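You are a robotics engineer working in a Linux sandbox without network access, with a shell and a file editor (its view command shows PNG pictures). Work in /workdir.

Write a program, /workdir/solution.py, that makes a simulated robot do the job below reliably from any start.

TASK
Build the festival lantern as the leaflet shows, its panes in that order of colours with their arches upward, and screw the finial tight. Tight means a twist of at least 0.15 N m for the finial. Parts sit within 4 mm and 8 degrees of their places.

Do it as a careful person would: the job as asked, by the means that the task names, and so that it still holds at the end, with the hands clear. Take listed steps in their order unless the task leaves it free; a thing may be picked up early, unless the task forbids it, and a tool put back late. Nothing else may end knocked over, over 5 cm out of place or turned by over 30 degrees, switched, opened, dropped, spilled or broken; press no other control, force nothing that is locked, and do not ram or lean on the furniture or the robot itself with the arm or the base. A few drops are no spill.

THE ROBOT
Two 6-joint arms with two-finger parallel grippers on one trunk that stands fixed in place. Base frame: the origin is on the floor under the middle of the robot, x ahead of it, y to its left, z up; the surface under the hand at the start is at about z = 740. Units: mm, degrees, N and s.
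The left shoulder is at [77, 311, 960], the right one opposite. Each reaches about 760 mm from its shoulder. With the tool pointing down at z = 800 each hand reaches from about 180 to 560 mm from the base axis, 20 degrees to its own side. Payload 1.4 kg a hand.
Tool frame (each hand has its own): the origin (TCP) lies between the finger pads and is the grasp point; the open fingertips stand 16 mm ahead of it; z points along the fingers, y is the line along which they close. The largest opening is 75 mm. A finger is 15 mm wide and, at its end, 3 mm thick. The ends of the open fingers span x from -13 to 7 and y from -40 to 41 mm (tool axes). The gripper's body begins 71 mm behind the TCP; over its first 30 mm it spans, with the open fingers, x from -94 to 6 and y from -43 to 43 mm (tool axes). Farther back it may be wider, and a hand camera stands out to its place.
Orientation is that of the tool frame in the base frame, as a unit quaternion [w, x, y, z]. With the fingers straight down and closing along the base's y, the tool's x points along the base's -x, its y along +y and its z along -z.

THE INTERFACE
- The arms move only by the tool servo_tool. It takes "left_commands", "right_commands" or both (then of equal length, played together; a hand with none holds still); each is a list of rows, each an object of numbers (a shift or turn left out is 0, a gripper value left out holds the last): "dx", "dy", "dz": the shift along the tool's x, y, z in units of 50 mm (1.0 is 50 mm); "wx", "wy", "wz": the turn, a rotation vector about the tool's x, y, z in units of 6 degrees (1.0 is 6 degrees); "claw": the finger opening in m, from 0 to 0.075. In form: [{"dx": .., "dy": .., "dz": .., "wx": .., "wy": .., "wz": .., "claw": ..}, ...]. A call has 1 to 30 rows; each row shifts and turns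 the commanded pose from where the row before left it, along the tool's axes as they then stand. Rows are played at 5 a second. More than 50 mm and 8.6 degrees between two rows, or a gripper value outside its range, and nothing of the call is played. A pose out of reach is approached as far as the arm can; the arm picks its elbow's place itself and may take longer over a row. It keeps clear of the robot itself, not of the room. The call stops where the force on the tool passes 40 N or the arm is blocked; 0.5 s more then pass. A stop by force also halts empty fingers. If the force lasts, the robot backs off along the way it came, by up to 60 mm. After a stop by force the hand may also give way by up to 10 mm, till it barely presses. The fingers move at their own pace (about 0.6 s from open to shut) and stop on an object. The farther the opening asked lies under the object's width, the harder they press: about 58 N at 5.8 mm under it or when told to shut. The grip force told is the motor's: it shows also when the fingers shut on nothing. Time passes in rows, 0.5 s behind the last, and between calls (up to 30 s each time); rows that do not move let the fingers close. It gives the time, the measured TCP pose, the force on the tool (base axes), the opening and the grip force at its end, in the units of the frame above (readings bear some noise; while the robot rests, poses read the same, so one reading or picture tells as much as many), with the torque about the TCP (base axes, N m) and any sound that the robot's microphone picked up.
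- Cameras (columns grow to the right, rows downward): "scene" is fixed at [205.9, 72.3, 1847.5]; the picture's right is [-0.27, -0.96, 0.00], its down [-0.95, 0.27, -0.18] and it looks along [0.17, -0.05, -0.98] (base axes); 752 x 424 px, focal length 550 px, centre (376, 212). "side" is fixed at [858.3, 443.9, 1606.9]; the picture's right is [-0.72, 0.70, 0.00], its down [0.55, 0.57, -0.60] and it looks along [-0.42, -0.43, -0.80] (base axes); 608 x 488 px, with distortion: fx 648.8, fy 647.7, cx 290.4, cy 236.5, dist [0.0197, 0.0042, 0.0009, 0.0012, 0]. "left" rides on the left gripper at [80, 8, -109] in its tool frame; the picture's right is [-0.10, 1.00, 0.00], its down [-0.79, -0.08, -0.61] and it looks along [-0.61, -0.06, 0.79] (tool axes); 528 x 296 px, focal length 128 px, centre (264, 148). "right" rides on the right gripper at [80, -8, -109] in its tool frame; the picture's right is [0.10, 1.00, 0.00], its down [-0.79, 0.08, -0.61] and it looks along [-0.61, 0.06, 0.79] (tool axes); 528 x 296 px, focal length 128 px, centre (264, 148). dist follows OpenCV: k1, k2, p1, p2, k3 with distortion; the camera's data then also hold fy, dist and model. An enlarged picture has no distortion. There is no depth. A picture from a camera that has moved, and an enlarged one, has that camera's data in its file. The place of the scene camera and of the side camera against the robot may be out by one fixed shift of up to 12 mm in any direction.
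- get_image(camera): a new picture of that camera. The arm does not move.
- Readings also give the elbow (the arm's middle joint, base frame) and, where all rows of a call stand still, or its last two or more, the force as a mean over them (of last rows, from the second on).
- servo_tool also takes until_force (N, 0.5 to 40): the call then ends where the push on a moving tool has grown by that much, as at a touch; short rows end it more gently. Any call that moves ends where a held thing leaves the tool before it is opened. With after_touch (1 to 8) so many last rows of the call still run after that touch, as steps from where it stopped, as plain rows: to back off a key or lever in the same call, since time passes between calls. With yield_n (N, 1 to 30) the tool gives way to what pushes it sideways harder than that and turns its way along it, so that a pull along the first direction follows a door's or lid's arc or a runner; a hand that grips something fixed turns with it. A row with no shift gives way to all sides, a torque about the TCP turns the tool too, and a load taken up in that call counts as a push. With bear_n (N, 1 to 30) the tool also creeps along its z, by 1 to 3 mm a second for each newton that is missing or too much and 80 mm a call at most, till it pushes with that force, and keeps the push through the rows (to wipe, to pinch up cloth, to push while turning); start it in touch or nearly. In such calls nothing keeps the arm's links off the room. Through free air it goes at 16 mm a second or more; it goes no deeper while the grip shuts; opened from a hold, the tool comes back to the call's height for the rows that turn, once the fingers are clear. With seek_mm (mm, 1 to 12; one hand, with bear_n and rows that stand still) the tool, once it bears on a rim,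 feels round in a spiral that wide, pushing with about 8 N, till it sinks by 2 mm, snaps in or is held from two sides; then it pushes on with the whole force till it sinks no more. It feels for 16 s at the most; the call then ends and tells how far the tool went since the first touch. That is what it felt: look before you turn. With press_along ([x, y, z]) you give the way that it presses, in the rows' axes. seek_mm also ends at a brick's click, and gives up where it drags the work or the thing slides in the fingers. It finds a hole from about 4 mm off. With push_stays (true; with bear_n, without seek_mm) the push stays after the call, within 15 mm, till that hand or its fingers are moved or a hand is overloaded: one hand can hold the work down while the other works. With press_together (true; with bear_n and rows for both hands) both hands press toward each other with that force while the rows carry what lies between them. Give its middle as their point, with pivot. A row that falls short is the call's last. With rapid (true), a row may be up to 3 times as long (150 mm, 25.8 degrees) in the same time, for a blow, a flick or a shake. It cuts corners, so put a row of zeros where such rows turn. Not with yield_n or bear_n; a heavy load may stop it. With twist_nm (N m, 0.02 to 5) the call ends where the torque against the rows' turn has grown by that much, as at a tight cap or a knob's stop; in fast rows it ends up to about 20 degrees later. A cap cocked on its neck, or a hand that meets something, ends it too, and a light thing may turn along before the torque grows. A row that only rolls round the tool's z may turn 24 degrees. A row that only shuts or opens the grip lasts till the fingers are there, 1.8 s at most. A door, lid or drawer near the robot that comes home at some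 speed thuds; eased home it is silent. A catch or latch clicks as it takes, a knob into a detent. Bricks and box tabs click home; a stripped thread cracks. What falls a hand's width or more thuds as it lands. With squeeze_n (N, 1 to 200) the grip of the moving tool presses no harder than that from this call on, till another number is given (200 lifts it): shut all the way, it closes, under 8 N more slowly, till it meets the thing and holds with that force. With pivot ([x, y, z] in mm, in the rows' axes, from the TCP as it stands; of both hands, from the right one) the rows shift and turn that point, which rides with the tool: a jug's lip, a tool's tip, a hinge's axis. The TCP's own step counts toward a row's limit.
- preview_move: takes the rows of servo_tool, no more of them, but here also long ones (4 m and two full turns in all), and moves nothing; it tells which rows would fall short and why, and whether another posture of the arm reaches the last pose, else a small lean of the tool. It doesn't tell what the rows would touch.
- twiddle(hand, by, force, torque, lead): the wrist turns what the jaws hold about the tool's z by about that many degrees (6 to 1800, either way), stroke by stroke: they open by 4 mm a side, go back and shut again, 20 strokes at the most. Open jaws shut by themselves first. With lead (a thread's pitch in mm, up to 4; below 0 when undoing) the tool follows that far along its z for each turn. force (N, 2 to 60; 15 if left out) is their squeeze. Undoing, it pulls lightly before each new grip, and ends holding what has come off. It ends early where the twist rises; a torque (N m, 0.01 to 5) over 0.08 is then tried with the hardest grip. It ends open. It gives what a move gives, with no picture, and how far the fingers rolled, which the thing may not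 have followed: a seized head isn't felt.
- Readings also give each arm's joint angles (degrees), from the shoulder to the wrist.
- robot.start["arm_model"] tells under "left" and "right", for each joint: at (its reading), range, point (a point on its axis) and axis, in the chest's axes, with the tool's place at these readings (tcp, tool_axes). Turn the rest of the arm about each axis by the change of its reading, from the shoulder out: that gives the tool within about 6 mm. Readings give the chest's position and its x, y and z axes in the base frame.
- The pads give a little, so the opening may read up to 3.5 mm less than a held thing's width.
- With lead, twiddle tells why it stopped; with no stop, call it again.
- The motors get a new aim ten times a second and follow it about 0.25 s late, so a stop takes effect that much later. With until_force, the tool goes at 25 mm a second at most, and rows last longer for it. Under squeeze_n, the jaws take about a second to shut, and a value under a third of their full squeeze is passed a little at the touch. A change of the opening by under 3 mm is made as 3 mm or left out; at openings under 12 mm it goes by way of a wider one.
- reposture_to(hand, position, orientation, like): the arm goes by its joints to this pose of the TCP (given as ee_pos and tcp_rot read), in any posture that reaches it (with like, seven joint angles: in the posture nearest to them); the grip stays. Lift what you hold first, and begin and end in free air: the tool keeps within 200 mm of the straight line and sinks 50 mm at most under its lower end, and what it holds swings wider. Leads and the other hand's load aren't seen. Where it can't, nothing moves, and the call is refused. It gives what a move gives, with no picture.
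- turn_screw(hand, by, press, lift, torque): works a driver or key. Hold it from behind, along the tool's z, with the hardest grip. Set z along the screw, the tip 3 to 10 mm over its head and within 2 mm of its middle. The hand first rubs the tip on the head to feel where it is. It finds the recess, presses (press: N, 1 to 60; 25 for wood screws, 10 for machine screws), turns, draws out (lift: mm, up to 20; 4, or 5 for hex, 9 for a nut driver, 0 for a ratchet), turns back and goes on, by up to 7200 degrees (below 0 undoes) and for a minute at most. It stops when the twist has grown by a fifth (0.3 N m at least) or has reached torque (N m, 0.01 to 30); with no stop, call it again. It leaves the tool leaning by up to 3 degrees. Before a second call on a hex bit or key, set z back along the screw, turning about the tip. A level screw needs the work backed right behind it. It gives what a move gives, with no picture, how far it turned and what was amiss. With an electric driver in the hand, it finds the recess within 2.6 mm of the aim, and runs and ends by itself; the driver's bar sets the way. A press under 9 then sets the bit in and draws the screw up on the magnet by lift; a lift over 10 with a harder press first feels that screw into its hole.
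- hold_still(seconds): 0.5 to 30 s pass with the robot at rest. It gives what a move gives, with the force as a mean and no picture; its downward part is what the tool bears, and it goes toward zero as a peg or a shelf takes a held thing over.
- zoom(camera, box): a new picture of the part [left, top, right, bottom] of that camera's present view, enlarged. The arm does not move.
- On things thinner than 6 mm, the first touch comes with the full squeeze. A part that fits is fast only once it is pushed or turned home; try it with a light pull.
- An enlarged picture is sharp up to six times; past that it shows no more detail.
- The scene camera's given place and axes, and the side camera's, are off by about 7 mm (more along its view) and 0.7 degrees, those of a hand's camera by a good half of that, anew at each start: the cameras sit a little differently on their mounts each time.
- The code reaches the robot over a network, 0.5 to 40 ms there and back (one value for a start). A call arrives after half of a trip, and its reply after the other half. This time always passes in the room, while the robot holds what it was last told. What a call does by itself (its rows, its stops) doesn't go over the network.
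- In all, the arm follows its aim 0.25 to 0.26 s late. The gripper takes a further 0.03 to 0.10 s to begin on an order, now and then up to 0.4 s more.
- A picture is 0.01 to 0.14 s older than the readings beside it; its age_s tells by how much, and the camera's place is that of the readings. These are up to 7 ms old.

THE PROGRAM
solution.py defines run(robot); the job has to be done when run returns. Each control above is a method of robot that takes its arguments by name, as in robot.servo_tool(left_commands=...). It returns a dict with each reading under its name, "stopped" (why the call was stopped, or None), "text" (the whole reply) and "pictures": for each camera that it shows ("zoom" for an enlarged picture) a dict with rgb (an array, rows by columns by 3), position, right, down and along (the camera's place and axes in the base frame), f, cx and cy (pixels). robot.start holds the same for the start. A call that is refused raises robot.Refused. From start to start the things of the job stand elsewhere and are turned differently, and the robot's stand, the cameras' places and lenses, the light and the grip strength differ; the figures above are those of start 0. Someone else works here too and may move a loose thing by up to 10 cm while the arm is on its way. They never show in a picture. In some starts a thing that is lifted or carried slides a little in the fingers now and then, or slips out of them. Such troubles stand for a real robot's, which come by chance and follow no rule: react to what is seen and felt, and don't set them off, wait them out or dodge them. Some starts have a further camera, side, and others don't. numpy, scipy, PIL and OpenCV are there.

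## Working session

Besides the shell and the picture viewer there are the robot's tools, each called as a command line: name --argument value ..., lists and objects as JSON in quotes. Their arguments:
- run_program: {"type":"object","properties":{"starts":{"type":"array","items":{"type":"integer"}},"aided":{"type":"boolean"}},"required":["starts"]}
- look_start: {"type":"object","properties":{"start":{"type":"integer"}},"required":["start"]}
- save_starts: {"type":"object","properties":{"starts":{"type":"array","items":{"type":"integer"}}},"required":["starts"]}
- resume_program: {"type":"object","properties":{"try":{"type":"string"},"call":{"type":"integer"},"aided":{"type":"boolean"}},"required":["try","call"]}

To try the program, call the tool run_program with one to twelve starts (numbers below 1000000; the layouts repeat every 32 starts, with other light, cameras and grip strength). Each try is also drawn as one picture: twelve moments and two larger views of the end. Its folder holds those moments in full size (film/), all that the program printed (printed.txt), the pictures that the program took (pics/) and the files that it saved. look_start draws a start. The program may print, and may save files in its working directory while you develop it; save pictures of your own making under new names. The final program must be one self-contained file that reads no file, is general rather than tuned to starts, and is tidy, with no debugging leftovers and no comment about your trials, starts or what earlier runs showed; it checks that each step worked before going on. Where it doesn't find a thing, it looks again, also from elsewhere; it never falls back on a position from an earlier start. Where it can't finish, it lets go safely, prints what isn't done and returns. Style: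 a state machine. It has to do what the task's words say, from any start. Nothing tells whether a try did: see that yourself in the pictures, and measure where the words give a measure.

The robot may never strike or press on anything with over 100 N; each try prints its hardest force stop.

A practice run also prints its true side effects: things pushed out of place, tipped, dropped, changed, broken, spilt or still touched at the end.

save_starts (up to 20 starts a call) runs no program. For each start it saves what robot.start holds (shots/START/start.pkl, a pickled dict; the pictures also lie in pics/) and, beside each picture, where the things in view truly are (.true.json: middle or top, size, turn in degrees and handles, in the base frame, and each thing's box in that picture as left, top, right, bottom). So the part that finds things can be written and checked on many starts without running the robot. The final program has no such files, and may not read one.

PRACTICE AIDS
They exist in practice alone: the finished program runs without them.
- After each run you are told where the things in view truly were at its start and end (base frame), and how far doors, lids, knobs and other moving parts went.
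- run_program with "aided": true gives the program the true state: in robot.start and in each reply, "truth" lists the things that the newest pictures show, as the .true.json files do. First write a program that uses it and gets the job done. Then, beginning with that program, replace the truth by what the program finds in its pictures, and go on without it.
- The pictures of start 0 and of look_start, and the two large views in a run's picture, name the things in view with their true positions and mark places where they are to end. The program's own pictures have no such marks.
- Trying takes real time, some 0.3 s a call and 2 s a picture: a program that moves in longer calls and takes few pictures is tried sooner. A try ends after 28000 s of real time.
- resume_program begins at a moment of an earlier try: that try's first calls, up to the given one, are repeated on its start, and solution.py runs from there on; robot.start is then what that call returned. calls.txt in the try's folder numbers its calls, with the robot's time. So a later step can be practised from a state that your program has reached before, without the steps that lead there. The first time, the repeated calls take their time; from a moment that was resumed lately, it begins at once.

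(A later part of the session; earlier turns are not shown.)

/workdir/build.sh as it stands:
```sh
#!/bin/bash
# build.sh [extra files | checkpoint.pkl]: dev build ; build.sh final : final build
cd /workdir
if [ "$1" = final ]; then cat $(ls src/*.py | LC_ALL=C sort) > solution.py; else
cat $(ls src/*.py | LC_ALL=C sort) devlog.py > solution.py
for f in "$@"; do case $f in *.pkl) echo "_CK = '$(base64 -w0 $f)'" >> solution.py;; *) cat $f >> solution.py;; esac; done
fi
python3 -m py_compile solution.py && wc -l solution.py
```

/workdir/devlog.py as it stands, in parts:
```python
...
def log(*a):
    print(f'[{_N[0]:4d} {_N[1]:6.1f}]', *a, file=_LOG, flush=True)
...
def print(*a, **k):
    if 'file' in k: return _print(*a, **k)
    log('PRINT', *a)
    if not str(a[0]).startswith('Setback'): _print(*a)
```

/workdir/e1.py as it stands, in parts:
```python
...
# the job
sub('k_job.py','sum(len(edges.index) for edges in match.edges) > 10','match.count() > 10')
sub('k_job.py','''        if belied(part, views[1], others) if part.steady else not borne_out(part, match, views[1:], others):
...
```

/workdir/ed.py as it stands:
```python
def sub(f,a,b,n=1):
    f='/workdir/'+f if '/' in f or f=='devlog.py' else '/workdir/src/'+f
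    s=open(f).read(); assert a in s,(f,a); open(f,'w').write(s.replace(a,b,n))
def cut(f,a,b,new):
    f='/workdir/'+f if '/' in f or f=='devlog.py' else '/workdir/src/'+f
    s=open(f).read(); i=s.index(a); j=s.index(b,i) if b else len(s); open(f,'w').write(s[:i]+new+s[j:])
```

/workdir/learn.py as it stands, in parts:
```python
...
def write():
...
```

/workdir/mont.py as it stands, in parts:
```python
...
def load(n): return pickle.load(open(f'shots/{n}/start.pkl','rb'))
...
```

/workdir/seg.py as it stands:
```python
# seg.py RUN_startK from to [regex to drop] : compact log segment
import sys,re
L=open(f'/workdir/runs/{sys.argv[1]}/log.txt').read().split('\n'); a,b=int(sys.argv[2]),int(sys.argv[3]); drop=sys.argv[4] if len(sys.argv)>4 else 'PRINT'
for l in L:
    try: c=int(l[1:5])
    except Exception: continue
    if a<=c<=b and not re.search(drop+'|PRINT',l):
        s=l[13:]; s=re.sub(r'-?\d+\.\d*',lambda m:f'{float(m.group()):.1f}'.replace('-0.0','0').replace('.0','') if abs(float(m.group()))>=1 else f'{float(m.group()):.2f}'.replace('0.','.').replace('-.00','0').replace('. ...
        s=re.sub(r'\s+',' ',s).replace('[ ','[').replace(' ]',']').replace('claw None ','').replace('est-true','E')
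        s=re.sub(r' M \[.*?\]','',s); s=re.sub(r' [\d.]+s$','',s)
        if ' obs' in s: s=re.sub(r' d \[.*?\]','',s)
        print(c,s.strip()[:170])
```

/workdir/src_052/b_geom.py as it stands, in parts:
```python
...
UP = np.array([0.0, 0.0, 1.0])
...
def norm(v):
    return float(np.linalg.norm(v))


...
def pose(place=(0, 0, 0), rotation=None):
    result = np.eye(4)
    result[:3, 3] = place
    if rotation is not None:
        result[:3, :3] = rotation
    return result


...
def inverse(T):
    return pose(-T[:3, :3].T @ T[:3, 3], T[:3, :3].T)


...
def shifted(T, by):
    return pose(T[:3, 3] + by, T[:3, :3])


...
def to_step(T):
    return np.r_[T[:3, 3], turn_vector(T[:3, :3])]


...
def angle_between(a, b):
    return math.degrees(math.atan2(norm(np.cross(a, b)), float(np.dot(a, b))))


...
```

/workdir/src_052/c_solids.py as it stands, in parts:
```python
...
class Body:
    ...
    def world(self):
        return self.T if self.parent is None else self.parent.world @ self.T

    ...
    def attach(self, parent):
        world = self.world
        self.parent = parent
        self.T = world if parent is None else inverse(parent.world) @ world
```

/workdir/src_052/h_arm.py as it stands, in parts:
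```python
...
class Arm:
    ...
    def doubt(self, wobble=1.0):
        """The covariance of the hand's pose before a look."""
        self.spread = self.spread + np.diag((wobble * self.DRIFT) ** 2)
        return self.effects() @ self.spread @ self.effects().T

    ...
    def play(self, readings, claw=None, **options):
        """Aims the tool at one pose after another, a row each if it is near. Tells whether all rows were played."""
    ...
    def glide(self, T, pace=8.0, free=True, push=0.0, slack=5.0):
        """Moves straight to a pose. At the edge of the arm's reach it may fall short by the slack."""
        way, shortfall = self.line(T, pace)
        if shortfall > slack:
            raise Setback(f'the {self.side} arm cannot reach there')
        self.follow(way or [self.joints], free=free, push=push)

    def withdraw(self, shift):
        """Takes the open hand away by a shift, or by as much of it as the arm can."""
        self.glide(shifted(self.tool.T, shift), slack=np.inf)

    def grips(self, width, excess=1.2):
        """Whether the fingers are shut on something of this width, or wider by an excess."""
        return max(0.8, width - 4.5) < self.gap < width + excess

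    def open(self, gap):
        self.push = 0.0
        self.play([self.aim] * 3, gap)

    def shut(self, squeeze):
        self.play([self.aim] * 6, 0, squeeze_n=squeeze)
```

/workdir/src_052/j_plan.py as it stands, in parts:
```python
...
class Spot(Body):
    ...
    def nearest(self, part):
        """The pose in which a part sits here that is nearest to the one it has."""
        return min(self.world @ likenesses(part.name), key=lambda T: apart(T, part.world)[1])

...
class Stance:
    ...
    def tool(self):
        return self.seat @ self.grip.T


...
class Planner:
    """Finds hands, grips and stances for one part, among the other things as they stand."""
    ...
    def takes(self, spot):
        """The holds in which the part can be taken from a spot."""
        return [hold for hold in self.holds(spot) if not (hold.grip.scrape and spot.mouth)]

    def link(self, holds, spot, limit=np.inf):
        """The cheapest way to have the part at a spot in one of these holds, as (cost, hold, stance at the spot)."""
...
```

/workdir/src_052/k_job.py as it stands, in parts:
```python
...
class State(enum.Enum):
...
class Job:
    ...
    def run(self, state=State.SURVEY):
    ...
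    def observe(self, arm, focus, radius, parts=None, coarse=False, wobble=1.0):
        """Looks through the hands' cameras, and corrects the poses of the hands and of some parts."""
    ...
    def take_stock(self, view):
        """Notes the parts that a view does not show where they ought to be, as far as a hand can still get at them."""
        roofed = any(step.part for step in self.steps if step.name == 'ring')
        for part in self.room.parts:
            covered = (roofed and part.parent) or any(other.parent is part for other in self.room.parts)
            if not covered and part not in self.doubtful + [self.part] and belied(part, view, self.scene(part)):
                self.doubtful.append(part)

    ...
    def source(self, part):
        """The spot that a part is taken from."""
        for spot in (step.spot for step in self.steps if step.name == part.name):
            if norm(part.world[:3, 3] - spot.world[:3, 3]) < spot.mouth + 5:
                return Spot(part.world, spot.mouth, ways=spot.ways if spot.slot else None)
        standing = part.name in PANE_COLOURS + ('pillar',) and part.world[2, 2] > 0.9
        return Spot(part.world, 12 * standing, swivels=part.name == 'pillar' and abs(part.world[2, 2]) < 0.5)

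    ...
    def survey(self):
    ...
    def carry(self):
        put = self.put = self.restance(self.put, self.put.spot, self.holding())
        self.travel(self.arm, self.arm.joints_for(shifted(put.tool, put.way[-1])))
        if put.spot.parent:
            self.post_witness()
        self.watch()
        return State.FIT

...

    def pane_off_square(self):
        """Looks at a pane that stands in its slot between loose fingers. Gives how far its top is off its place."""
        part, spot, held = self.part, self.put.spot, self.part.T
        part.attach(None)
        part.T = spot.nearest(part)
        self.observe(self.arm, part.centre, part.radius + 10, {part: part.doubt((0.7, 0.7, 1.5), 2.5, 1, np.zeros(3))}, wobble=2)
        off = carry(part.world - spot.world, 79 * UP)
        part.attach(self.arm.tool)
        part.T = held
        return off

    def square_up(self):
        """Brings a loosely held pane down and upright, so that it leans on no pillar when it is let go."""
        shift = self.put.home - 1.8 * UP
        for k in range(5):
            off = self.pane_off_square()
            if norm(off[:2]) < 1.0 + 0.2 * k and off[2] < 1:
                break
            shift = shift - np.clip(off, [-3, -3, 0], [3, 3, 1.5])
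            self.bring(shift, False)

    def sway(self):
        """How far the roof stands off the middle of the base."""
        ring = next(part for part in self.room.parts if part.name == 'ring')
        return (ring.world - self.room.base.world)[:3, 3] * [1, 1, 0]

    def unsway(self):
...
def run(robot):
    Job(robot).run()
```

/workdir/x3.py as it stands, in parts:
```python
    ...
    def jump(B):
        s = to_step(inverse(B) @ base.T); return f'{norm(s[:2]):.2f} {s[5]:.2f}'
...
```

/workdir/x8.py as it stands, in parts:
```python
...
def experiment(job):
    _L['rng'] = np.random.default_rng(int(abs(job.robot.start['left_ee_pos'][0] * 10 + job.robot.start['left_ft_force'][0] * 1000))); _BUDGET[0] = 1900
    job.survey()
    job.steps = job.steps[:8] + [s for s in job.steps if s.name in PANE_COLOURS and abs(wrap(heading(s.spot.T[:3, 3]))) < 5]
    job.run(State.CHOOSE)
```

```bash
cd /workdir && python3 seg.py 052_start521 85 122 | cut -c1-250 | head -70; python3 seg.py 052_start553 180 210 | cut -c1-220 | head -50
```

```text
86 obs19 r tcp [-3.2 1.3 62.4] sup 1975/.84
86 holder [-2.5 -.47 40.4] ax[-.17 .23] | E [.50 -.46 .33] tilt 0 moved [-.06 -.01 .11 -.06 .27 0] sup 269/.71
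86 STATE fit holder sb1 rt231
87 play r n6 tcp [.18 1.4 45] err [-1.3 .19 .64] .29 F [-.10 0 .40] gap 44.8 g25.6
90 obs20 r tcp [-.50 2.1 45.1] sup 1763/.78
90 holder [.21 .37 23.1] ax[-.17 .02] | E [.19 -.65 .02] tilt 0 moved [.03 0 .01 -.05 -.14 0] sup 235/.66
91 play r n3 tcp [.29 1.3 38.4] err [-.90 .12 .93] .33 F [.30 1.2 3.6] gap 44.8 g25.6
94 obs21 r tcp [.33 1.4 38.5] sup 1674/.78
94 holder [1 -.33 16.7] ax[-.06 -.20] | E [.02 -.38 .61] tilt 0 moved [-.03 .03 .16 .04 -.23 0] sup 202/.69
95 play r n2 tcp [.39 1.2 38.2] err [-.70 -.16 3] .36 F [-.20 .80 5.3] gap 44.8 g26.2
98 obs22 r tcp [.31 1.4 38.6] sup 1681/.78
98 holder [1 -.37 16.8] ax[-.08 -.24] | E [.01 -.43 .65] tilt 0 moved [.01 -.01 .02 -.01 -.09 0] sup 201/.69
98 STATE release holder sb1 rt245
99 play r n3 claw 64 tcp [.12 1.4 36.6] err [-.87 -.17 1] .10 F [-1.4 -.30 .80] gap 63.6 g0
100 play r n5 tcp [.33 .61 69.2] err [-1.3 -1 -.86] .16 F [.30 .60 -.30] gap 63.6 g.10
100 STATE check holder sb1 rt249
103 obs23 r tcp [.36 .24 68.3] sup 1933/.82
103 holder [.98 -.29 16.4] ax[.14 -.10] | E [.01 -.32 .29] tilt 0 moved [.03 -.54 .38 .10 -.13 0] sup 219/.75
106 obs24 r tcp [.39 .27 68.3] sup 1954/.82
106 holder [.95 -.19 16.1] ax[.04 -.02] | E [-.04 -.21 .02] tilt 0 moved [.15 -.55 .11 .03 -.02 0] sup 217/.74
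106 STATE choose holder sb1 rt254
106 STATE plan candle sb0 rt254
106 STATE examine candle sb0 rt254
107 OUTOFREACH ["right hand out of reach, approached as far as the arm can: row 21 (row 21: the arm would meet the robot's body; short by 14 mm and 5 degrees)"]
108 play r n23 tcp [-199.9 -296.9 167.9] err [13.2 1.1 5] 5.5 F [1 -.20 .60] gap 63.6 g.10
108 SETBACK examine the right arm was stopped: out of reach
108 STATE recover candle sb1 rt258
109 play l n22 tcp [-226.1 532.5 251.6] err [.15 .44 -1.1] .23 F [-.60 -.60 .10] gap 75.1 g0
109 STATE examine candle sb1 rt261
110 OUTOFREACH ["right hand out of reach, approached as far as the arm can: row 2 (row 2: the arm would meet the robot's body; short by 3 mm and 6 degrees)"]
111 play r n10 tcp [-201.2 -297.7 167.8] err [18 -.61 4.2] 44.1 F [.50 -.70 .10] gap 63.6 g0
111 SETBACK examine the right arm was stopped: out of reach
111 STATE recover candle sb2 rt263
111 STATE examine candle sb2 rt263
112 OUTOFREACH ["right hand out of reach, approached as far as the arm can: row 2 (row 2: the arm would meet the robot's body; short by 5 mm and 6 degrees)"]
113 play r n6 tcp [-201.7 -297.3 167.7] err [14.5 -.93 4.6] 18.3 F [-.20 -1 -.40] gap 63.6 g.10
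113 SETBACK examine the right arm was stopped: out of reach
113 STATE recover candle sb3 rt265
113 STATE examine candle sb3 rt265
114 play r n7 tcp [-244.2 -301.8 237.4] err [-.78 .11 -.91] .21 F [.30 -.10 0] gap 63.6 g.10
116 obs25 r tcp [-243.6 -301.9 238.2] sup 207/.77
117 play r n20 tcp [-202.5 -310.4 129.4] err [.49 .86 .28] .63 F [.20 1.1 1] gap 63.6 g.10
119 obs26 r tcp [-203.4 -309.8 129.3] sup 80/.81
119 FIND find_near True candle [-206.1 -306 -1.8] ax[-21.2 .30] | E [-.67 .12 .38] tilt 22 z.93 perched True moved .20
119 STATE choose candle sb3 rt274
119 STATE plan candle sb3 rt274
119 take r at [-206 -306 -2] tilt20 w38 c2.4 q[-17 25 137 38 86 -5] | put r at [1 0 24] tilt40 w38 c9.7 q[58 48 96 34 129 -93]
119 STATE fetch candle sb3 rt275
120 play r n20 claw 56 tcp [-206.3 -309.8 98.9] err [-.44 .59 .21] .49 F [-.30 -.20 .70] gap 55.9 g0
122 obs27 r tcp [-205.1 -310.8 98.8] sup 279/.79
122 candle [-206 -305.9 -1.8] ax[-21.3 -.10] | E [-.70 .09 .35] tilt 22 moved [-.11 .11 -.01 .34 .23 .42] sup 74/.87
182 obs46 r tcp [54.9 -34.6 95.8] sup 1491/.85
182 pillar [57.3 -33.2 16] ax[.54 .39] | E [-.16 .17 -.04] tilt 1 moved [.02 -.04 -.07 .12 -.28 0] sup 144/.80
183 play r n5 tcp [53.7 -34 96.2] err [4.3 1.9 4.5] .80 F [.80 .50 3.1] gap 13.9 g29.8
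186 obs47 r tcp [54.1 -35.1 95.6] sup 1503/.86
186 pillar [57.3 -33.2 15.9] ax[.07 .11] | E [.40 -.10 -.07] tilt 0 moved [.02 -.05 -.10 .85 -.05 0] sup 145/.81
187 play r n4 tcp [53.1 -34.3 95.7] err [3.8 1.9 4] 1 F [.80 1 1.8] gap 13.9 g29.3
190 obs48 r tcp [53.6 -35.4 95.6] sup 1508/.86
190 pillar [57.4 -33.2 16] ax[-.37 -.14] | E [.01 -.33 -.02] tilt 1 moved [.03 -.06 -.05 .91 -.21 -.01] sup 145/.80
191 play r n3 claw 30.4 tcp [52 -36.6 93.9] err [2.8 .94 3] .86 F [-.40 -.40 1.7] gap 29.8 g.20
192 play r n5 tcp [43.2 -41.4 124.9] err [.95 -.66 .13] .27 F [1.2 -.10 -1] gap 29.8 g0
192 STATE check pillar sb0 rt429
195 obs49 r tcp [43.6 -41.2 124.8] sup 1335/.74
195 pillar [59.8 -29.6 17.9] ax[-2.7 -4.1] | E [-7.7 153.6 62.7] tilt 90 moved [3.9 1.9 1.9 2.2 -4.4 0] sup 14/.06
195 SETBACK check the pillar does not sit in its place
195 STATE recover pillar sb1 rt434
195 STATE examine pillar sb1 rt434
196 play r n11 tcp [32.8 -25.6 192.1] err [1.5 1.2 1.6] .21 F [-.70 -.80 -.20] gap 29.8 g.10
199 obs50 r tcp [31.1 -24.6 192.5] sup 1018/.84
200 play r n12 tcp [50.6 -27.1 187] err [1.1 1.7 1.2] .56 F [-1.4 -.20 -.80] gap 29.8 g.10
203 obs51 r tcp [51 -27.4 187.8] sup 1244/.83
203 FIND find_near False pillar [56.9 -33.7 16] ax[-.02 -.03] | E [-8.1 153.3 61] tilt 90 z1 perched False moved 0
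203 STATE search pillar sb2 rt454
204 play l n28 tcp [-226.8 530.8 254.2] err [-.75 -.30 .68] .23 F [.30 .60 -.50] gap 75 g.10
205 play r n30 tcp [-218.8 -468.8 255.2] err [-.67 -.26 1.5] .27 F [-.20 .20 -.90] gap 29.8 g0
```

```bash
cd /workdir && cat src/i_room.py; cat src/f_linkage.py
```

```text
# ---------------------------------------------------------------------------- what is in the way

class Bulk:
    """The room that a hand takes up at one opening, with what it holds, in the tool's frame."""

    def __init__(self, hulls):
        self.skin = np.concatenate([hull.skin(7.0) for hull in hulls])
        self.low, self.high = self.skin.min(0), self.skin.max(0)
        self.hulls = hulls

    @staticmethod
    @functools.cache
    def of_hand(gap):
        camera = box((70, -25, -140), (108, 25, -102))
        stalk = Hull(np.r_[camera, box((-20, -20, -150), (-10, 20, -105))], 'finger')
        heel = Hull(box((-98, -27 - gap / 2, -70), (-66, 27 + gap / 2, -50)), 'finger')
        return Bulk(hand_solids(gap) + [stalk, heel])

    @staticmethod
    def of_load(part):
        low, high = part.skin.min(0), part.skin.max(0)
        if part.name in PANE_COLOURS:
            corners = box(low, high)
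        else:
            corners = [polar(1.035 * high[1], angle, z) for angle in range(0, 360, 30) for z in (low[2], high[2])]
        return Bulk([Hull(carry(part.T, corners), 'other')])

    def distance(self, points, limit):
        points = points[((points > self.low - limit) & (points < self.high + limit)).all(1)]
        return min([limit] + [distance_to(hull, points) for hull in self.hulls])


def distance_to(hull, points):
    return (hull.planes[:, :3] @ points.T + hull.planes[:, 3:]).max(0).min(initial=np.inf)


class Room:
    """The things round the robot, as far as they are known."""

    FAR = 25.0

    def __init__(self, board, leaflet):
        self.fixtures, self.parts = fixtures(), []
        self.mishaps = []   # poses of a hand in which something has gone wrong
        _, mat, self.base, stands = self.fixtures
        self.fittings, self.stands = (np.concatenate([solid.skin(3.0) for solid in solids])
                                      for solids in (self.base.solids[1:], stands.solids))
        table = box((-400, -1000, -60), (600, 1000, TABLE_Z))
        self.leaflet = Body('leaflet', [Hull(np.r_[LEAFLET, LEAFLET * [0, 1, 0] + [150, 0, 0]], 'other')], leaflet)
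        leaflet = carry(leaflet, (self.leaflet.solids[0].corners - [75, 0, 0]) * [1.12, 1.02, 1.1] + [75, 0, 0])
        chest = carry(inverse(board), box((-100, -450, 600), (163, 450, 853)))
        self.floors = [Hull(table, 'table'), mat.solids[0]]
        shoulders = [carry(inverse(board), [polar(67, angle, z) + [60, y, 0] for angle in range(0, 360, 30) for z in (600, 1000)])
                     for y in (-300, 300)]
        self.walls = [Hull(corners, 'other') for corners in [leaflet, chest] + shoulders]

    def scene(self, *without):
        return self.fixtures + [self.leaflet] + [part for part in self.parts if part not in without]

    def mishaps_near(self, tools):
        """How often something has gone wrong with a hand in about this pose, or in each of many."""
        return sum((np.abs(tools[..., :3, 3] - T[:3, 3]).max(-1) < 45) & ((tools[..., :3, :3] * T[:3, :3]).sum((-2, -1)) > 2.93)
                   for T in self.mishaps)

    def obstacles(self, *without):
        parts = [part for part in self.parts if part not in without and (part.parent is None or part.rides_on(self.base))]
        return np.concatenate([self.stands, carry(self.base.T, self.fittings)] + [carry(part.world, part.berth) for part in parts])

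    def clearance(self, arm, joints, bulks, obstacles):
        """How far a hand, its load and its wrist are from the ground, and from all other things."""
        T, links = arm.bones(joints)
        skin = carry(T, np.concatenate([bulk.skin for bulk in bulks]))
        obstacles = obstacles[np.abs(obstacles - T[:3, 3]).max(1) < 330]
        local = carry(inverse(T), obstacles)
        high = obstacles[obstacles[:, 2] > links[:, 2].min() - 70][::3]
        around = [bulk.distance(local, self.FAR) for bulk in bulks]
        around += [min(distance_to(wall, skin) - 4, distance_to(wall, links) - 42) for wall in self.walls]
        around.append(np.linalg.norm(high[:, None] - links, axis=2).min(initial=np.inf) - 42)
        below = [distance_to(floor, skin) for floor in self.floors]
        below.append(distance_to(self.base.solids[0], carry(inverse(self.base.T), skin)))
        return min(self.FAR, *below), min(around)

# ---------------------------------------------------------------------------- an arm's joints

class Linkage:
    """The six moving joints of an arm, in the robot's base frame: turn, shoulder, elbow, and three at the wrist."""

    MOVING = [0, 1, 3, 4, 5, 6]

    def __init__(self, model, chest):
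        self.rest = np.array(model['at'])[self.MOVING]
        self.limits = np.array(model['range'])[self.MOVING]
        self.points = carry(chest, np.array(model['point'])[self.MOVING])
        self.axes = unit(np.array(model['axis'])[self.MOVING] @ chest[:3, :3].T)
        self.tool = chest @ pose(model['tcp'], squared(np.array(model['tool_axes']).T))
        foot, shoulder, elbow, wrist, hinge, roll = self.points
        self.sense = np.sign(self.axes[0, 2])
        self.root = np.array([foot[0], foot[1], shoulder[2]])
        self.offset = norm(shoulder - self.root)
        self.upper, self.fore = norm(elbow - shoulder), norm(wrist - elbow)
        self.kink = angle_between(wrist - elbow, UP) - self.rest[1] - self.rest[2]
        crossing = hinge + self.axes[4] * ((roll - hinge) @ self.axes[4])
        self.neck, self.crossing = norm(crossing - wrist), carry(inverse(self.tool), crossing)

    def chain(self, joints):
        """The tool's pose, and a point and the direction of each joint's axis."""
        T, points, axes = np.eye(4), [], []
        for point, axis, angle in zip(self.points, self.axes, joints - self.rest):
            points.append(carry(T, point))
            axes.append(T[:3, :3] @ axis)
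            rotation = turn(axis * angle)
            T = T @ pose(point - rotation @ point, rotation)
        return T @ self.tool, np.array(points), np.array(axes)

    def solve(self, T, clip=False):
        """The joint angles for a tool pose, or for a stack of them; out of reach they are NaN, or clipped."""
        x, z = T[..., :3, 0], T[..., :3, 2]
        wrist = T[..., :3, 3] + T[..., :3, :3] @ self.crossing - self.root
        azimuth = np.arctan2(wrist[..., 1], wrist[..., 0])
        cosine, sine = np.cos(azimuth), np.sin(azimuth)
        pitch = (np.arctan2(z[..., 0] * cosine + z[..., 1] * sine, z[..., 2]) + math.pi / 4) % (2 * math.pi) - math.pi / 4
        lean = np.arcsin(np.clip(z[..., 1] * cosine - z[..., 0] * sine, -1, 1))
        plain = np.stack([np.cos(pitch) * cosine, np.cos(pitch) * sine, -np.sin(pitch)], -1)
        roll = np.arctan2((x * np.cross(z, plain)).sum(-1), (x * plain).sum(-1))
        out = np.hypot(wrist[..., 0], wrist[..., 1]) - self.offset - self.neck * np.sin(pitch)
        up = wrist[..., 2] - self.neck * np.cos(pitch)
        stretch = (out ** 2 + up ** 2 - self.upper ** 2 - self.fore ** 2) / (2 * self.upper * self.fore)
        bend = np.where(clip | (np.abs(stretch) <= 1), np.arccos(np.clip(stretch, -1, 1)), np.nan)
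        shoulder = np.arctan2(out, up) - np.arctan2(self.fore * np.sin(bend), self.upper + self.fore * np.cos(bend))
        elbow = bend - math.radians(self.kink)
        return np.degrees(np.stack([self.sense * azimuth, shoulder, elbow, pitch - shoulder - elbow,
                                    math.pi / 2 - self.sense * lean, self.sense * roll], -1))

    def margin(self, joints):
        """How far the joints are from their limits, and the elbow from straight."""
        room = np.minimum(joints - self.limits[:, 0], self.limits[:, 1] - joints).min(-1)
        return np.nan_to_num(np.minimum(room, (joints[..., 2] + self.kink - 14) / 3), nan=-99)
```

```bash
cd /workdir && cat rel2.py; export OMP_NUM_THREADS=1 OPENBLAS_NUM_THREADS=1; python3 rel2.py 045 048 049 051 052 2>&1 | cut -c1-200 | tail -30
```

```text
import sys,re,glob,pickle,numpy as np
np.set_printoptions(precision=1,suppress=True,linewidth=220)
def vec(s): return np.array([float(x) for x in s.split()])
rows=[]
for run in sys.argv[1:]:
  for d in sorted(glob.glob(f'/workdir/runs/{run}_*')):
    try: O={o['n']:o for o in pickle.load(open(d+'/obs.pkl','rb')) if o['n']>0}
    except Exception as e: continue
    L=open(d+'/log.txt').read().split('\n'); st=None; last=None; n=0; nobs=0
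    for i,l in enumerate(L):
        if 'STATE ' in l: st=l.split('STATE ')[1].split(); nobs=0
        m=re.search(r' obs(\d+) ',l)
        if m: n=int(m[1]); nobs+=1
        if 'pillar [' in l and ' moved ' in l: part=l
        m=re.search(r'play (\w) n\d+ claw (\S+) .*tcp \[(.*?)\] err \[(.*?)\].* F \[(.*?)\] M \[(.*?)\] gap (\S+) g(\S+)',l)
        if m:
            if st and st[0]=='release' and m[2]!='None' and st[1]=='pillar' and nobs:
                o=O[n]; R=o['tool'][:3,:3]; p=vec(re.search(r'pillar \[(.*?)\]',part)[1]); ax=vec(re.search(r'ax\[(.*?)\]',part)[1])
                jump=(vec(m[4])-vec(last[4]))
                j=next(k for k in range(i,len(L)) if 'STATE check' in L[k]); k=next(k for k in range(j+1,len(L)) if 'STATE ' in L[k] or k==len(L)-1)
                blk='\n'.join(L[i-1:k+1]); bad='SETBACK' in blk or 'DOUBTFUL' in blk or 'thud' in blk
                t=o['truth']; t=(t['things'] if isinstance(t,dict) else t) if t else []
                tl=re.search(r'tilt (\d+)',part)
                rows.append(dict(id=d[-12:]+' '+l[1:5],side=m[1],p=p,ax=ax,tilt=np.degrees(np.arccos(-R[2,2])),yz=R[2,1],h=o['tool'][2,3]-p[2],jump=jump,jt=jump@R,F=vec(last[5]),Ft=vec(last[5])@R,bad=bad,g=float(last[8]),gap=float(last[7]),tt=int(tl[1]) if tl else -1,nobs=nobs,rel=(p+[0,0,74]-o['tool'][:3,3])@R))
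            last=m
pickle.dump(rows,open('/tmp/rel.pkl','wb'))
print(len(rows),sum(r['bad'] for r in rows))
for r in rows:
    if r['bad']: print(r['id'],r['side'],r['p'].round(),'ax',r['ax'],'tt',r['tt'],f"tilt{r['tilt']:.0f} h{r['h']:.0f} jump",r['jump'],'tool',r['jt'],'F',r['F'],r['g'],r['gap'],r['nobs'],r['rel'])
for k in ('jump','jt','F','ax','rel'):
    a=np.array([r[k] for r in rows if r['p'][2]>10]); print(k,np.percentile(a,[2,10,50,90,98],axis=0).T.round(1).tolist())
print(sum(r['side']=='r' for r in rows), sum(r['p'][2]<10 for r in rows), np.bincount([r['tt']+1 for r in rows]))
365 9
/045_start96  383 l [-57. -33.  16.] ax [0.  0.1] tt 0 tilt40 h80 jump [-0.1  0.3  0.2] tool [ 0.1  0.1 -0.3] F [-1.2  0.   6.6] 28.4 13.8 1 [ 1.  -0.2  6.7]
/045_start96  831 r [ 61. -19.  16.] ax [-2.  -1.1] tt 2 tilt73 h72 jump [ -5.6  -3.7 -12. ] tool [13.4 -2.  -2.7] F [0.2 0.4 1.5] 27.8 14.1 7 [-6.   0.6 14.1]
049_start130  318 r [58. 33. 16.] ax [-0.1  0.1] tt 0 tilt41 h80 jump [-0.7 -0.7 -1.4] tool [ 1.6 -0.4  0.5] F [-0.9 -0.5  3.7] 27.8 14.0 3 [ 0.8 -0.1  7. ]
049_start135 1006 r [-58.  34.  16.] ax [-0.3  0.1] tt 1 tilt72 h81 jump [-2.9 -1.3 -5.8] tool [ 6.4 -0.2 -1.3] F [-0.8 -0.3  3.8] 28.9 14.0 2 [ 2.7 -0.1 13.1]
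051_start162  364 r [-57. -33.  16.] ax [ 0.1 -0.2] tt 0 tilt41 h78 jump [-3.  -2.1 -3.3] tool [ 4.9 -0.3  0.2] F [-1.1 -0.8  5.3] 29.1 13.9 2 [0.5 0.3 5.2]
051_start170  203 r [ 58. -33.  16.] ax [-0.3 -0.2] tt 0 tilt40 h79 jump [-2.4 -1.1 -3.5] tool [4.3 0.3 1. ] F [-1.4 -1.8  5.3] 27.3 13.9 1 [0.8 0.1 5.4]
052_start233  248 r [  1. -66.  16.] ax [-0.4 -0.2] tt 0 tilt41 h79 jump [-2.4 -0.5 -1.8] tool [ 2.9  0.8 -0.1] F [ 0.  -0.1  2.5] 27.1 13.9 2 [ 0.2 -0.1  6.8]
052_start489  251 r [  1. -66.  16.] ax [-0.5 -0.4] tt 0 tilt39 h79 jump [ 0.  -0.2  0.2] tool [-0.  -0.2 -0.2] F [-0.2  0.6  4.3] 26.8 13.9 1 [-0.2  0.1  6.5]
052_start553  191 r [ 57. -33.  16.] ax [-0.4 -0.1] tt 1 tilt41 h80 jump [-1. -1. -1.] tool [ 1.7 -0.4 -0.1] F [0.8 1.  1.8] 29.3 13.9 3 [ 0.4 -0.1  7.1]
jump [[-6.2, -4.6, -2.2, -0.1, 0.5], [-2.6, -1.5, 0.9, 3.0, 4.6], [-10.1, -6.2, -2.7, -0.0, 0.9]]
jt [[-1.4, 0.1, 3.7, 8.3, 12.4], [-1.1, -0.6, -0.0, 0.7, 1.1], [-1.5, -0.7, -0.0, 0.9, 2.0]]
F [[-2.2, -1.6, -0.4, 0.7, 1.3], [-1.5, -0.9, 0.1, 1.1, 1.8], [1.2, 2.1, 4.1, 6.3, 8.0]]
ax [[-0.7, -0.5, -0.2, 0.0, 0.1], [-0.4, -0.1, 0.1, 0.4, 0.6]]
rel [[-1.5, -0.7, 0.4, 1.7, 3.0], [-0.4, -0.3, -0.1, 0.2, 0.4], [4.3, 5.0, 5.8, 6.8, 13.9]]
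104 0 [  0 317  45   3]
```

```bash
cd /workdir && for x in "045_start96 383" "049_start130 318" "049_start135 1006" "051_start162 364" "051_start170 203"; do set -- $x; echo "== $x"; python3 seg.py $1 $(($2-14)) $(($2+8)) | grep -v " obs" | cut -c1-200 | tail -14; done
```

```text
== 045_start96 383
375 pillar [-56.9 -33.1 24.7] ax[.32 -.23] | E [-.58 .66 -.29] tilt 1 moved [-.04 0 .01 .01 .15 0] sup 114/.77
376 play l n6 tcp [-59.4 -31 95.5] err [3.8 -5.5 8.3] 1.9 F [-1.2 0 6.6] gap 13.8 g28.4
379 pillar [-57.3 -32.7 16] ax[.29 -.12] | E [0 .15 .02] tilt 0 moved [.41 -.03 .01 -.01 -.24 0] sup 99/.74
379 STATE release pillar sb0 rt1087
382 pillar [-56.9 -32.8 16] ax[.04 .06] | E [.12 .25 -.04] tilt 0 moved [-.10 -.21 -.05 -.28 .01 0] sup 128/.81
383 play l n3 claw 30.4 tcp [-59.6 -29 94.9] err [3.7 -5.2 8.5] 1.9 F [.90 -.50 .50] gap 29.8 g0
384 play l n5 tcp [-66.4 -22.4 126.1] err [-.47 -.42 -.03] .07 F [-.90 -.90 -.30] gap 29.8 g.10
384 STATE check pillar sb0 rt1111
387 pillar [-57.5 -33.4 15.8] ax[.02 .07] | E [.52 .62 -.21] tilt 0 moved [-.01 -1.1 -.22 -.10 -.04 -.01] sup 178/.85
390 pillar [-57.5 -33.4 15.9] ax[-.04 -.03] | E [.45 .58 -.05] tilt 0 moved [-.01 -.11 -.06 .01 0 0] sup 181/.86
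390 DOUBTFUL ['pillar [56.9 -33.4 16] ax[-.02 .02] | E [.90 -17.3 -4] tilt 22', 'pillar [-.44 -66.3 15.9] ax[-.04 -.02] | E [57.5 -32.4 -.05] tilt 0', 'pillar [57 32.4 16] ax
390 STATE choose pillar sb0 rt1118
390 STATE examine pillar sb0 rt1119
391 play l n11 tcp [34.2 -9.6 194.3] err [.68 1.1 .97] .23 F [-1.5 .40 -.80] gap 29.8 g0
== 049_start130 318
313 pillar [57.8 33.1 16] ax[.05 .10] | E [.84 .19 -.01] tilt 0 moved [0 .06 -.08 .35 -.14 0] sup 139/.79
314 play r n4 tcp [53.9 32.4 95.7] err [3.8 1.3 3.5] .70 F [-.90 -.50 3.7] gap 14 g27.8
317 pillar [57.8 33.1 16] ax[-.06 .07] | E [.78 .18 -.02] tilt 0 moved [.05 .07 -.09 .54 .04 0] sup 135/.77
318 TEXT heard: thud
318 play r n3 claw 30.4 tcp [53 30.9 93.8] err [3.1 .58 2.1] .59 F [.30 -1.1 -.30] gap 30 g.10
319 play r n5 tcp [44.8 28.7 123.5] err [2.1 .07 -1.3] .08 F [2.1 .30 .40] gap 30 g.10
319 STATE check pillar sb0 rt677
322 pillar [57.3 32 15.1] ax[.72 1.5] | E [8 -111.6 15.1] tilt 0 moved [-.87 -.81 -.99 -1.1 1.2 -.01] sup 6/.03
322 DOUBTFUL ['pillar [59.4 -35.8 16] ax[0 -.03] | E [-11.7 99.2 61] tilt 90', 'pillar [1 -66.7 16] ax[0 -.01] | E [-70 68.3 61] tilt 90']
322 SETBACK check the pillar does not sit in its place
322 STATE recover pillar sb1 rt680
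322 STATE examine pillar sb1 rt680
323 play l n25 tcp [-282.7 591.3 252.2] err [.09 -3 -.41] .23 F [.10 -.10 .20] gap 75 g.10
324 play r n12 tcp [24.5 35.8 162.2] err [.01 -.37 1.1] .43 F [-.30 -1.2 -.40] gap 30 g0
== 049_start135 1006
998 pillar [-58.7 34.4 16] ax[1 .72] | E [-.74 .11 0] tilt 1 moved [-1.5 -.03 .01 -.03 1 0] sup 79/.70
998 STATE release pillar sb5.5 rt1955
1001 pillar [-58.3 34.5 16] ax[.82 .64] | E [-.50 .05 .02] tilt 1 moved [-.14 .04 .03 .14 .23 0] sup 137/.72
1002 play r n5 tcp [-68.7 29.8 96.3] err [3.4 2.4 8.6] 2 F [-.80 -.30 3.8] gap 14 g28.9
1005 pillar [-58.2 34.4 16] ax[-.29 .13] | E [-.47 -.46 -.02] tilt 1 moved [-.09 -.03 -.01 -.69 -.11 0] sup 141/.74
1006 play r n3 claw 30.4 tcp [-72.4 28.9 90] err [.50 1.1 2.9] .35 F [-.60 -.80 .30] gap 29.9 g.10
1007 play r n5 tcp [-89.3 23 117.6] err [-.65 .36 .25] .59 F [-.20 0 -1.3] gap 29.9 g.10
1007 STATE check pillar sb5.5 rt1987
1010 pillar [-58.3 34.4 15.9] ax[.28 .06] | E [-1 -.59 -.05] tilt 0 moved [-.28 .16 -.04 .06 .37 0] sup 146/.77
1013 pillar [-57.9 34.3 16] ax[-.03 .02] | E [-.90 -.68 -.04] tilt 0 moved [-.02 .13 -.03 -.01 .06 0] sup 150/.79
1013 DOUBTFUL ['pillar [56.5 34.6 16.1] ax[-.15 0] | E [-.69 -.38 .15] tilt 0']
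1013 STATE choose pillar sb5.5 rt1995
1013 STATE examine pillar sb5.5 rt1995
1014 play l n26 tcp [-330.8 589.3 252.5] err [1.1 -.14 -.02] .37 F [.40 .80 0] gap 74.9 g.20
== 051_start162 364
356 pillar [-57.1 -33.4 16.4] ax[.69 .21] | E [.55 -.21 .35] tilt 1 moved [-.23 -.01 -.28 -.01 .24 0] sup 117/.84
356 STATE release pillar sb0 rt803
359 pillar [-56.9 -33.2 16] ax[.49 -.06] | E [.59 -.27 -.02] tilt 1 moved [-.08 .09 -.05 .16 -.01 0] sup 125/.79
360 play r n4 tcp [-59.2 -34.6 94.5] err [4.7 2.8 2.7] 1 F [-1.1 -.80 5.3] gap 13.9 g29.1
363 pillar [-56.8 -33.2 16] ax[.05 -.23] | E [.29 -.45 -.03] tilt 0 moved [0 .01 -.05 .31 -.18 0] sup 119/.78
364 play r n3 claw 30.4 tcp [-62.5 -37.4 90.6] err [1.8 .67 -.65] .41 F [-.40 -.50 -.20] gap 30 g0
365 play r n5 tcp [-69.7 -42.3 122.2] err [2.1 .76 -.16] .20 F [1.6 .60 0] gap 30 g.10
365 STATE check pillar sb0 rt825
368 pillar [-56.8 -33.3 15.8] ax[.01 -.04] | E [.23 -.29 -.19] tilt 0 moved [-.05 .05 -.22 .05 .02 0] sup 175/.86
371 pillar [-56.8 -33.3 15.9] ax[-.03 -.02] | E [.21 -.30 -.05] tilt 0 moved [-.03 .02 -.08 .01 0 0] sup 176/.86
371 DOUBTFUL ['pillar [57.4 33 16.1] ax[-.08 -.03] | E [.33 -.06 .06] tilt 0', 'pillar [50 200 0] ax[0 0] | E [0 0 0] tilt 0']
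371 STATE choose pillar sb0 rt833
371 STATE examine pillar sb0 rt833
372 play l n25 tcp [-282.7 595.4 251.4] err [-.32 .88 -1.5] .35 F [-1.1 .70 -.80] gap 74.9 g0
== 051_start170 203
195 pillar [57.4 -32.8 24.7] ax[-.26 .15] | E [.19 .36 -.32] tilt 0 moved [-.24 -.07 .28 -.07 .15 0] sup 124/.80
196 play r n6 tcp [55 -34.7 94.1] err [2.5 1.9 5.6] 1.2 F [-1.4 -1.8 5.3] gap 13.9 g27.3
199 pillar [57.3 -33.2 16.2] ax[-.07 .07] | E [.27 -.10 .16] tilt 0 moved [-.34 -.08 .12 -.07 .10 0] sup 109/.75
199 STATE release pillar sb0 rt434
202 pillar [57.6 -33.1 15.9] ax[-.35 -.16] | E [.33 -.20 -.08] tilt 0 moved [-.09 .02 -.08 .12 -.02 0] sup 121/.71
203 play r n3 claw 30.4 tcp [52.1 -36.1 90.6] err [.08 .77 2.1] .37 F [-.70 -.30 .60] gap 29.9 g.10
204 play r n5 tcp [43.2 -40.7 121.5] err [-.44 1.1 .04] .13 F [1.5 .10 -.80] gap 29.9 g.10
204 STATE check pillar sb0 rt447
207 pillar [57.4 -33.3 15.6] ax[.02 .05] | E [.43 -.22 -.40] tilt 0 moved [-.44 -.04 -.40 -.06 .05 0] sup 166/.82
210 pillar [57.5 -33.1 15.9] ax[-.08 -.01] | E [.45 -.16 -.07] tilt 0 moved [-.19 .07 -.07 -.06 -.07 0] sup 162/.80
210 DOUBTFUL ['bead [-60.6 31.9 16] ax[0 0]']
210 STATE choose pillar sb0 rt456
210 STATE examine pillar sb0 rt456
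211 play l n22 tcp [-280 531.1 253.6] err [.86 .65 -.36] .49 F [-.50 -1 -1] gap 75 g0
```

```bash
cd /workdir && python3 - <<'E'
from ed import *
cut('k_job.py','    def pane_off_square(self):','    def sway(self):','''    def square_up(self):
        """Sees to it that a loosely held pane stands right down in its slot and leans on no pillar."""
        arm, part, spot, held = self.arm, self.part, self.put.spot, self.part.T
        for _ in range(4):
            part.attach(None)
            part.T = spot.nearest(part)
            self.observe(arm, part.centre, part.radius + 10, {part: part.doubt((0.7, 0.7, 1.5), 2.5, 1, np.zeros(3))}, wobble=2)
            _, aside, above = carry(part.world - spot.world, 79 * UP) @ spot.world[:3, :3]
            part.attach(arm.tool)
            part.T = held
            if abs(aside) < 1.7 and above < 1.4:
                break
            arm.shift_aim(spot.world[:3, :3] @ [0, -np.clip(0.8 * aside, -3, 3), -np.clip(above, 0, 1.5)])

''')
sub('h_arm.py','''    def withdraw(self, shift):
''','''    def shift_aim(self, shift):
        """Moves a hand that something holds back by a little, so that it goes on pulling as it does."""
        self.play([shifted(self.aim, self.board[:3, :3] @ shift)] * 3)

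    def withdraw(self, shift):
''')
E
cat > x9.py <<'E'
# dev only: pillar releases again and again
_L = dict(rng=np.random.default_rng(0), n=0, rows=[])
_choose0 = Job.choose
def _pil(job):
    job.robot.get_image(camera=job.arm.side)
    t = _TRUTH[0]; t = t['things'] if isinstance(t, dict) else t or []
    out = []
    for s in job.steps[2:]:
        c = [x for x in t if 'pillar' in x['name'] and norm((np.array(x['centre']) - job.O - carry(s.spot.world, 53 * UP))) < 7]
        out.append((c[0]['yaw'], c[0]['tilt'], c[0]['centre'][2]) if c else None)
    return out
def _cycles(self):
    arm, put, rng = self.arm, self.put, _L['rng']; step = next(s for s in self.steps if s.spot is put.spot); part = self.part = step.part; self.step = step
    k = self.steps.index(step) - 2; self.take = put
    hold = put.offset @ put.grip.T
    part.T = np.eye(4) if False else part.T
    for c in range(1000):
        if _N[0] > _BUDGET[0]: return State.END
        W = lambda: pose(put.spot.world[:3, 3]) @ pose(rotation=put.spot.world[:3, :3]) @ hold
        arm.glide(W())
        if c % 3 == 0:
            for _ in range(3):
                self.observe(arm, part.centre, part.radius + 20, wobble=2)
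                off = to_step(inverse(W()) @ arm.tool.T)
                if abs(off[1]) < 0.8 and norm(off[:3]) < 1.8: break
                arm.glide(W())
        arm.shut(30)
        push = float(rng.choice([0, 2, 5]))
        if arm.grips(14.4):
            arm.glide(shifted(W(), 4 * UP), 4, False)
            arm.glide(shifted(W(), -0.7 * UP), 4, False, push)
        a = _pil(self); r0, F0, R = arm.read, arm.force, arm.tool.T[:3, :3]
        if not all(a) or max(x[1] for x in a) > 5:
            log('LAB boom at shut', a); arm.open(30.4); break
        arm.open(30.4); jump = (arm.read - r0)[:3, 3] @ R
        b = _pil(self)
        boom = not all(b) or max(x[1] for x in b) > 5
        row = dict(n=_L['n'], k=k, push=push, a=a, b=b, jump=jump, F0=F0, F1=arm.force, boom=boom, tilt=angle_between(R[:, 2], -UP)); _L['n'] += 1; _L['rows'].append(row)
        log('LAB', 'BOOM' if boom else 'ok', push, a, b, jump.round(1)); _pickle.dump(_L['rows'], open('rows.pkl', 'wb'))
        if boom: break
    arm.withdraw(put.back)
    self.setbacks = 0; self.take_stock(self.observe(arm, part.centre, 80, wobble=3)[0][0])
    if part not in self.doubtful: self.doubtful.append(part)
    self.put = None
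    return State.CHOOSE
def _lab_choose(self):
    if not self.doubtful and all(s.part for s in self.steps):
        if self.put is None or not any(s.spot is self.put.spot for s in self.steps[2:]) or self.put.grip.width != 14.4 or self.put.arm is not self.arm or abs(inverse(self.put.grip.T)[2, 3]) > 1e9:
            step = self.step = self.steps[-1]; self.part = step.part
            planner = Planner(self.room, self.arms, self.part); _, self.take, self.put = planner.link(planner.takes(self.source(self.part)), step.spot)
            return State.FETCH if self.take else State.END
        return _cycles(self)
    return _choose0(self)
Job.choose = _lab_choose
def experiment(job):
    _L['rng'] = np.random.default_rng(int(abs(job.robot.start['left_ee_pos'][0] * 10 + job.robot.start['left_ft_force'][0] * 1000))); _BUDGET[0] = 2000
    job.survey()
    job.steps = job.steps[:5]
    job.run(State.CHOOSE)
E
python3 - <<'E'
import pickle
O=pickle.load(open('/workdir/runs/052_start553/obs.pkl','rb'))
for o in O:
    if o['n'] in (46,47,48,49,50,51):
        t=o['truth']; t=t['things'] if isinstance(t,dict) else t
        print(o['n'],len(t),[(x['name'][-6:],x['centre'],x['yaw'],x['tilt']) for x in t if 'pillar' in x['name']])
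E
```

```text
46 16 [('pillar', [473.0, -63.0, 818.0], -120.0, 1), ('pillar', [390.0, 115.0, 802.0], -90.0, 0), ('pillar', [465.0, 115.0, 802.0], -90.0, 0), ('pillar', [315.0, 170.0, 802.0], -90.0, 0), ('pillar', [390.0, 170.0, 802.0], -90.0, 0), ('pillar', [465.0, 170.0, 802.0], -90.0, 0)]
47 16 [('pillar', [472.0, -63.0, 818.0], -120.0, 0), ('pillar', [390.0, 115.0, 802.0], -90.0, 0), ('pillar', [465.0, 115.0, 802.0], -90.0, 0), ('pillar', [315.0, 170.0, 802.0], -90.0, 0), ('pillar', [390.0, 170.0, 802.0], -90.0, 0), ('pillar', [465.0, 170.0, 802.0], -90.0, 0)]
48 16 [('pillar', [472.0, -63.0, 818.0], -120.0, 1), ('pillar', [390.0, 115.0, 802.0], -90.0, 0), ('pillar', [465.0, 115.0, 802.0], -90.0, 0), ('pillar', [315.0, 170.0, 802.0], -90.0, 0), ('pillar', [390.0, 170.0, 802.0], -90.0, 0), ('pillar', [465.0, 170.0, 802.0], -90.0, 0)]
49 16 [('pillar', [480.0, -217.0, 757.0], -93.0, 90), ('pillar', [390.0, 115.0, 802.0], -90.0, 0), ('pillar', [465.0, 115.0, 802.0], -90.0, 0), ('pillar', [315.0, 170.0, 802.0], -90.0, 0), ('pillar', [390.0, 170.0, 802.0], -90.0, 0), ('pillar', [465.0, 170.0, 802.0], -90.0, 0)]
50 16 [('pillar', [480.0, -217.0, 757.0], -93.0, 90), ('pillar', [390.0, 115.0, 802.0], -90.0, 0), ('pillar', [465.0, 115.0, 802.0], -90.0, 0), ('pillar', [315.0, 170.0, 802.0], -90.0, 0), ('pillar', [390.0, 170.0, 802.0], -90.0, 0), ('pillar', [465.0, 170.0, 802.0], -90.0, 0)]
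51 16 [('pillar', [480.0, -217.0, 757.0], -93.0, 90), ('pillar', [390.0, 115.0, 802.0], -90.0, 0), ('pillar', [465.0, 115.0, 802.0], -90.0, 0), ('pillar', [315.0, 170.0, 802.0], -90.0, 0), ('pillar', [390.0, 170.0, 802.0], -90.0, 0), ('pillar', [465.0, 170.0, 802.0], -90.0, 0)]
```

```bash
cd /workdir && python3 - <<'E'
s=open('x9.py').read()
s=s.replace("for s in job.steps[2:]:","for s in _ps(job):").replace("k = self.steps.index(step) - 2;","k = _ps(self).index(step);").replace("for s in self.steps[2:])","for s in _ps(self))")
s=s.replace("def _pil(job):","def _ps(job): return [s for s in job.steps if s.name == 'pillar']\ndef _pil(job):")
s=s.replace("    part.T = np.eye(4) if False else part.T\n","").replace(" or abs(inverse(self.put.grip.T)[2, 3]) > 1e9","")
open('x9.py','w').write(s)
open('x9t.py','w').write(s.replace("job.steps[:5]","job.steps[2:3]").replace("= 2000","= 190"))
E
./build.sh x9t.py
```

```text
3007 solution.py
```

run_program --starts '[192]' --aided true

```text
start 192: the program ran to its end; ended at 206 s after 196 calls; force stops 1, the hardest at 40 N; side effects: lantern pillar0 is still touched; picture: runs/053_start192/film.png
truly, at the start (base frame, mm): lantern pillar middle [365.0, 115.0, 802.0], turned -90.0 degrees; lantern pane middle [365.0, 242.0, 792.0], turned -90.0 degrees; lantern pillar middle [440.0, 115.0, 802.0], turned -90.0 degrees; lantern pane middle [440.0, 322.0, 792.0], turned -90.0 degrees; lantern pillar middle [515.0, 115.0, 802.0], turned -90.0 degrees; lantern pane middle [440.0, 242.0, 792.0], turned -90.0 degrees; lantern pillar middle [365.0, 170.0, 802.0], turned -90.0 degrees; lantern pane middle [515.0, 322.0, 792.0], turned -90.0 degrees; lantern pillar middle [440.0, 170.0, 802.0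], turned -90.0 degrees; lantern pane middle [515.0, 242.0, 792.0], turned -90.0 degrees; lantern pillar middle [515.0, 170.0, 802.0], turned -90.0 degrees; lantern pane middle [365.0, 322.0, 792.0], turned -90.0 degrees; candle holder middle [579.0, 41.0, 757.0], turned 87.0 degrees; battery candle middle [244.0, -191.0, 766.0], turned -164.0 degrees; roof ring middle [480.0, -230.0, 755.0], turned -90.0 degrees; lantern dome middle [413.0, -434.0, 794.0], turned 62.0 degrees
truly, at the end (base frame, mm): lantern pillar middle [477.0, -143.0, 776.0], turned -78.0 degrees; lantern pane middle [365.0, 242.0, 792.0], turned -90.0 degrees; lantern pillar middle [440.0, 115.0, 802.0], turned -90.0 degrees; lantern pane middle [440.0, 322.0, 792.0], turned -90.0 degrees; lantern pillar middle [515.0, 115.0, 802.0], turned -90.0 degrees; lantern pane middle [440.0, 242.0, 792.0], turned -90.0 degrees; lantern pillar middle [365.0, 170.0, 802.0], turned -90.0 degrees; lantern pane middle [515.0, 322.0, 792.0], turned -90.0 degrees; lantern pillar middle [440.0, 170.0, 802.0], turned -90.0 degrees; lantern pane middle [515.0, 242.0, 792.0], turned -90.0 degrees; lantern pillar middle [515.0, 170.0, 802.0], turned -90.0 degrees; lantern pane middle [365.0, 322.0, 792.0], turned -90.0 degrees; candle holder middle [579.0, 41.0, 757.0], turned 87.0 degrees; battery candle middle [244.0, -191.0, 766.0], turned -164.0 degrees; roof ring middle [480.0, -230.0, 755.0], turned -90.0 degrees; lantern dome middle [413.0, -434.0, 794.0], turned 62.0 degrees
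```

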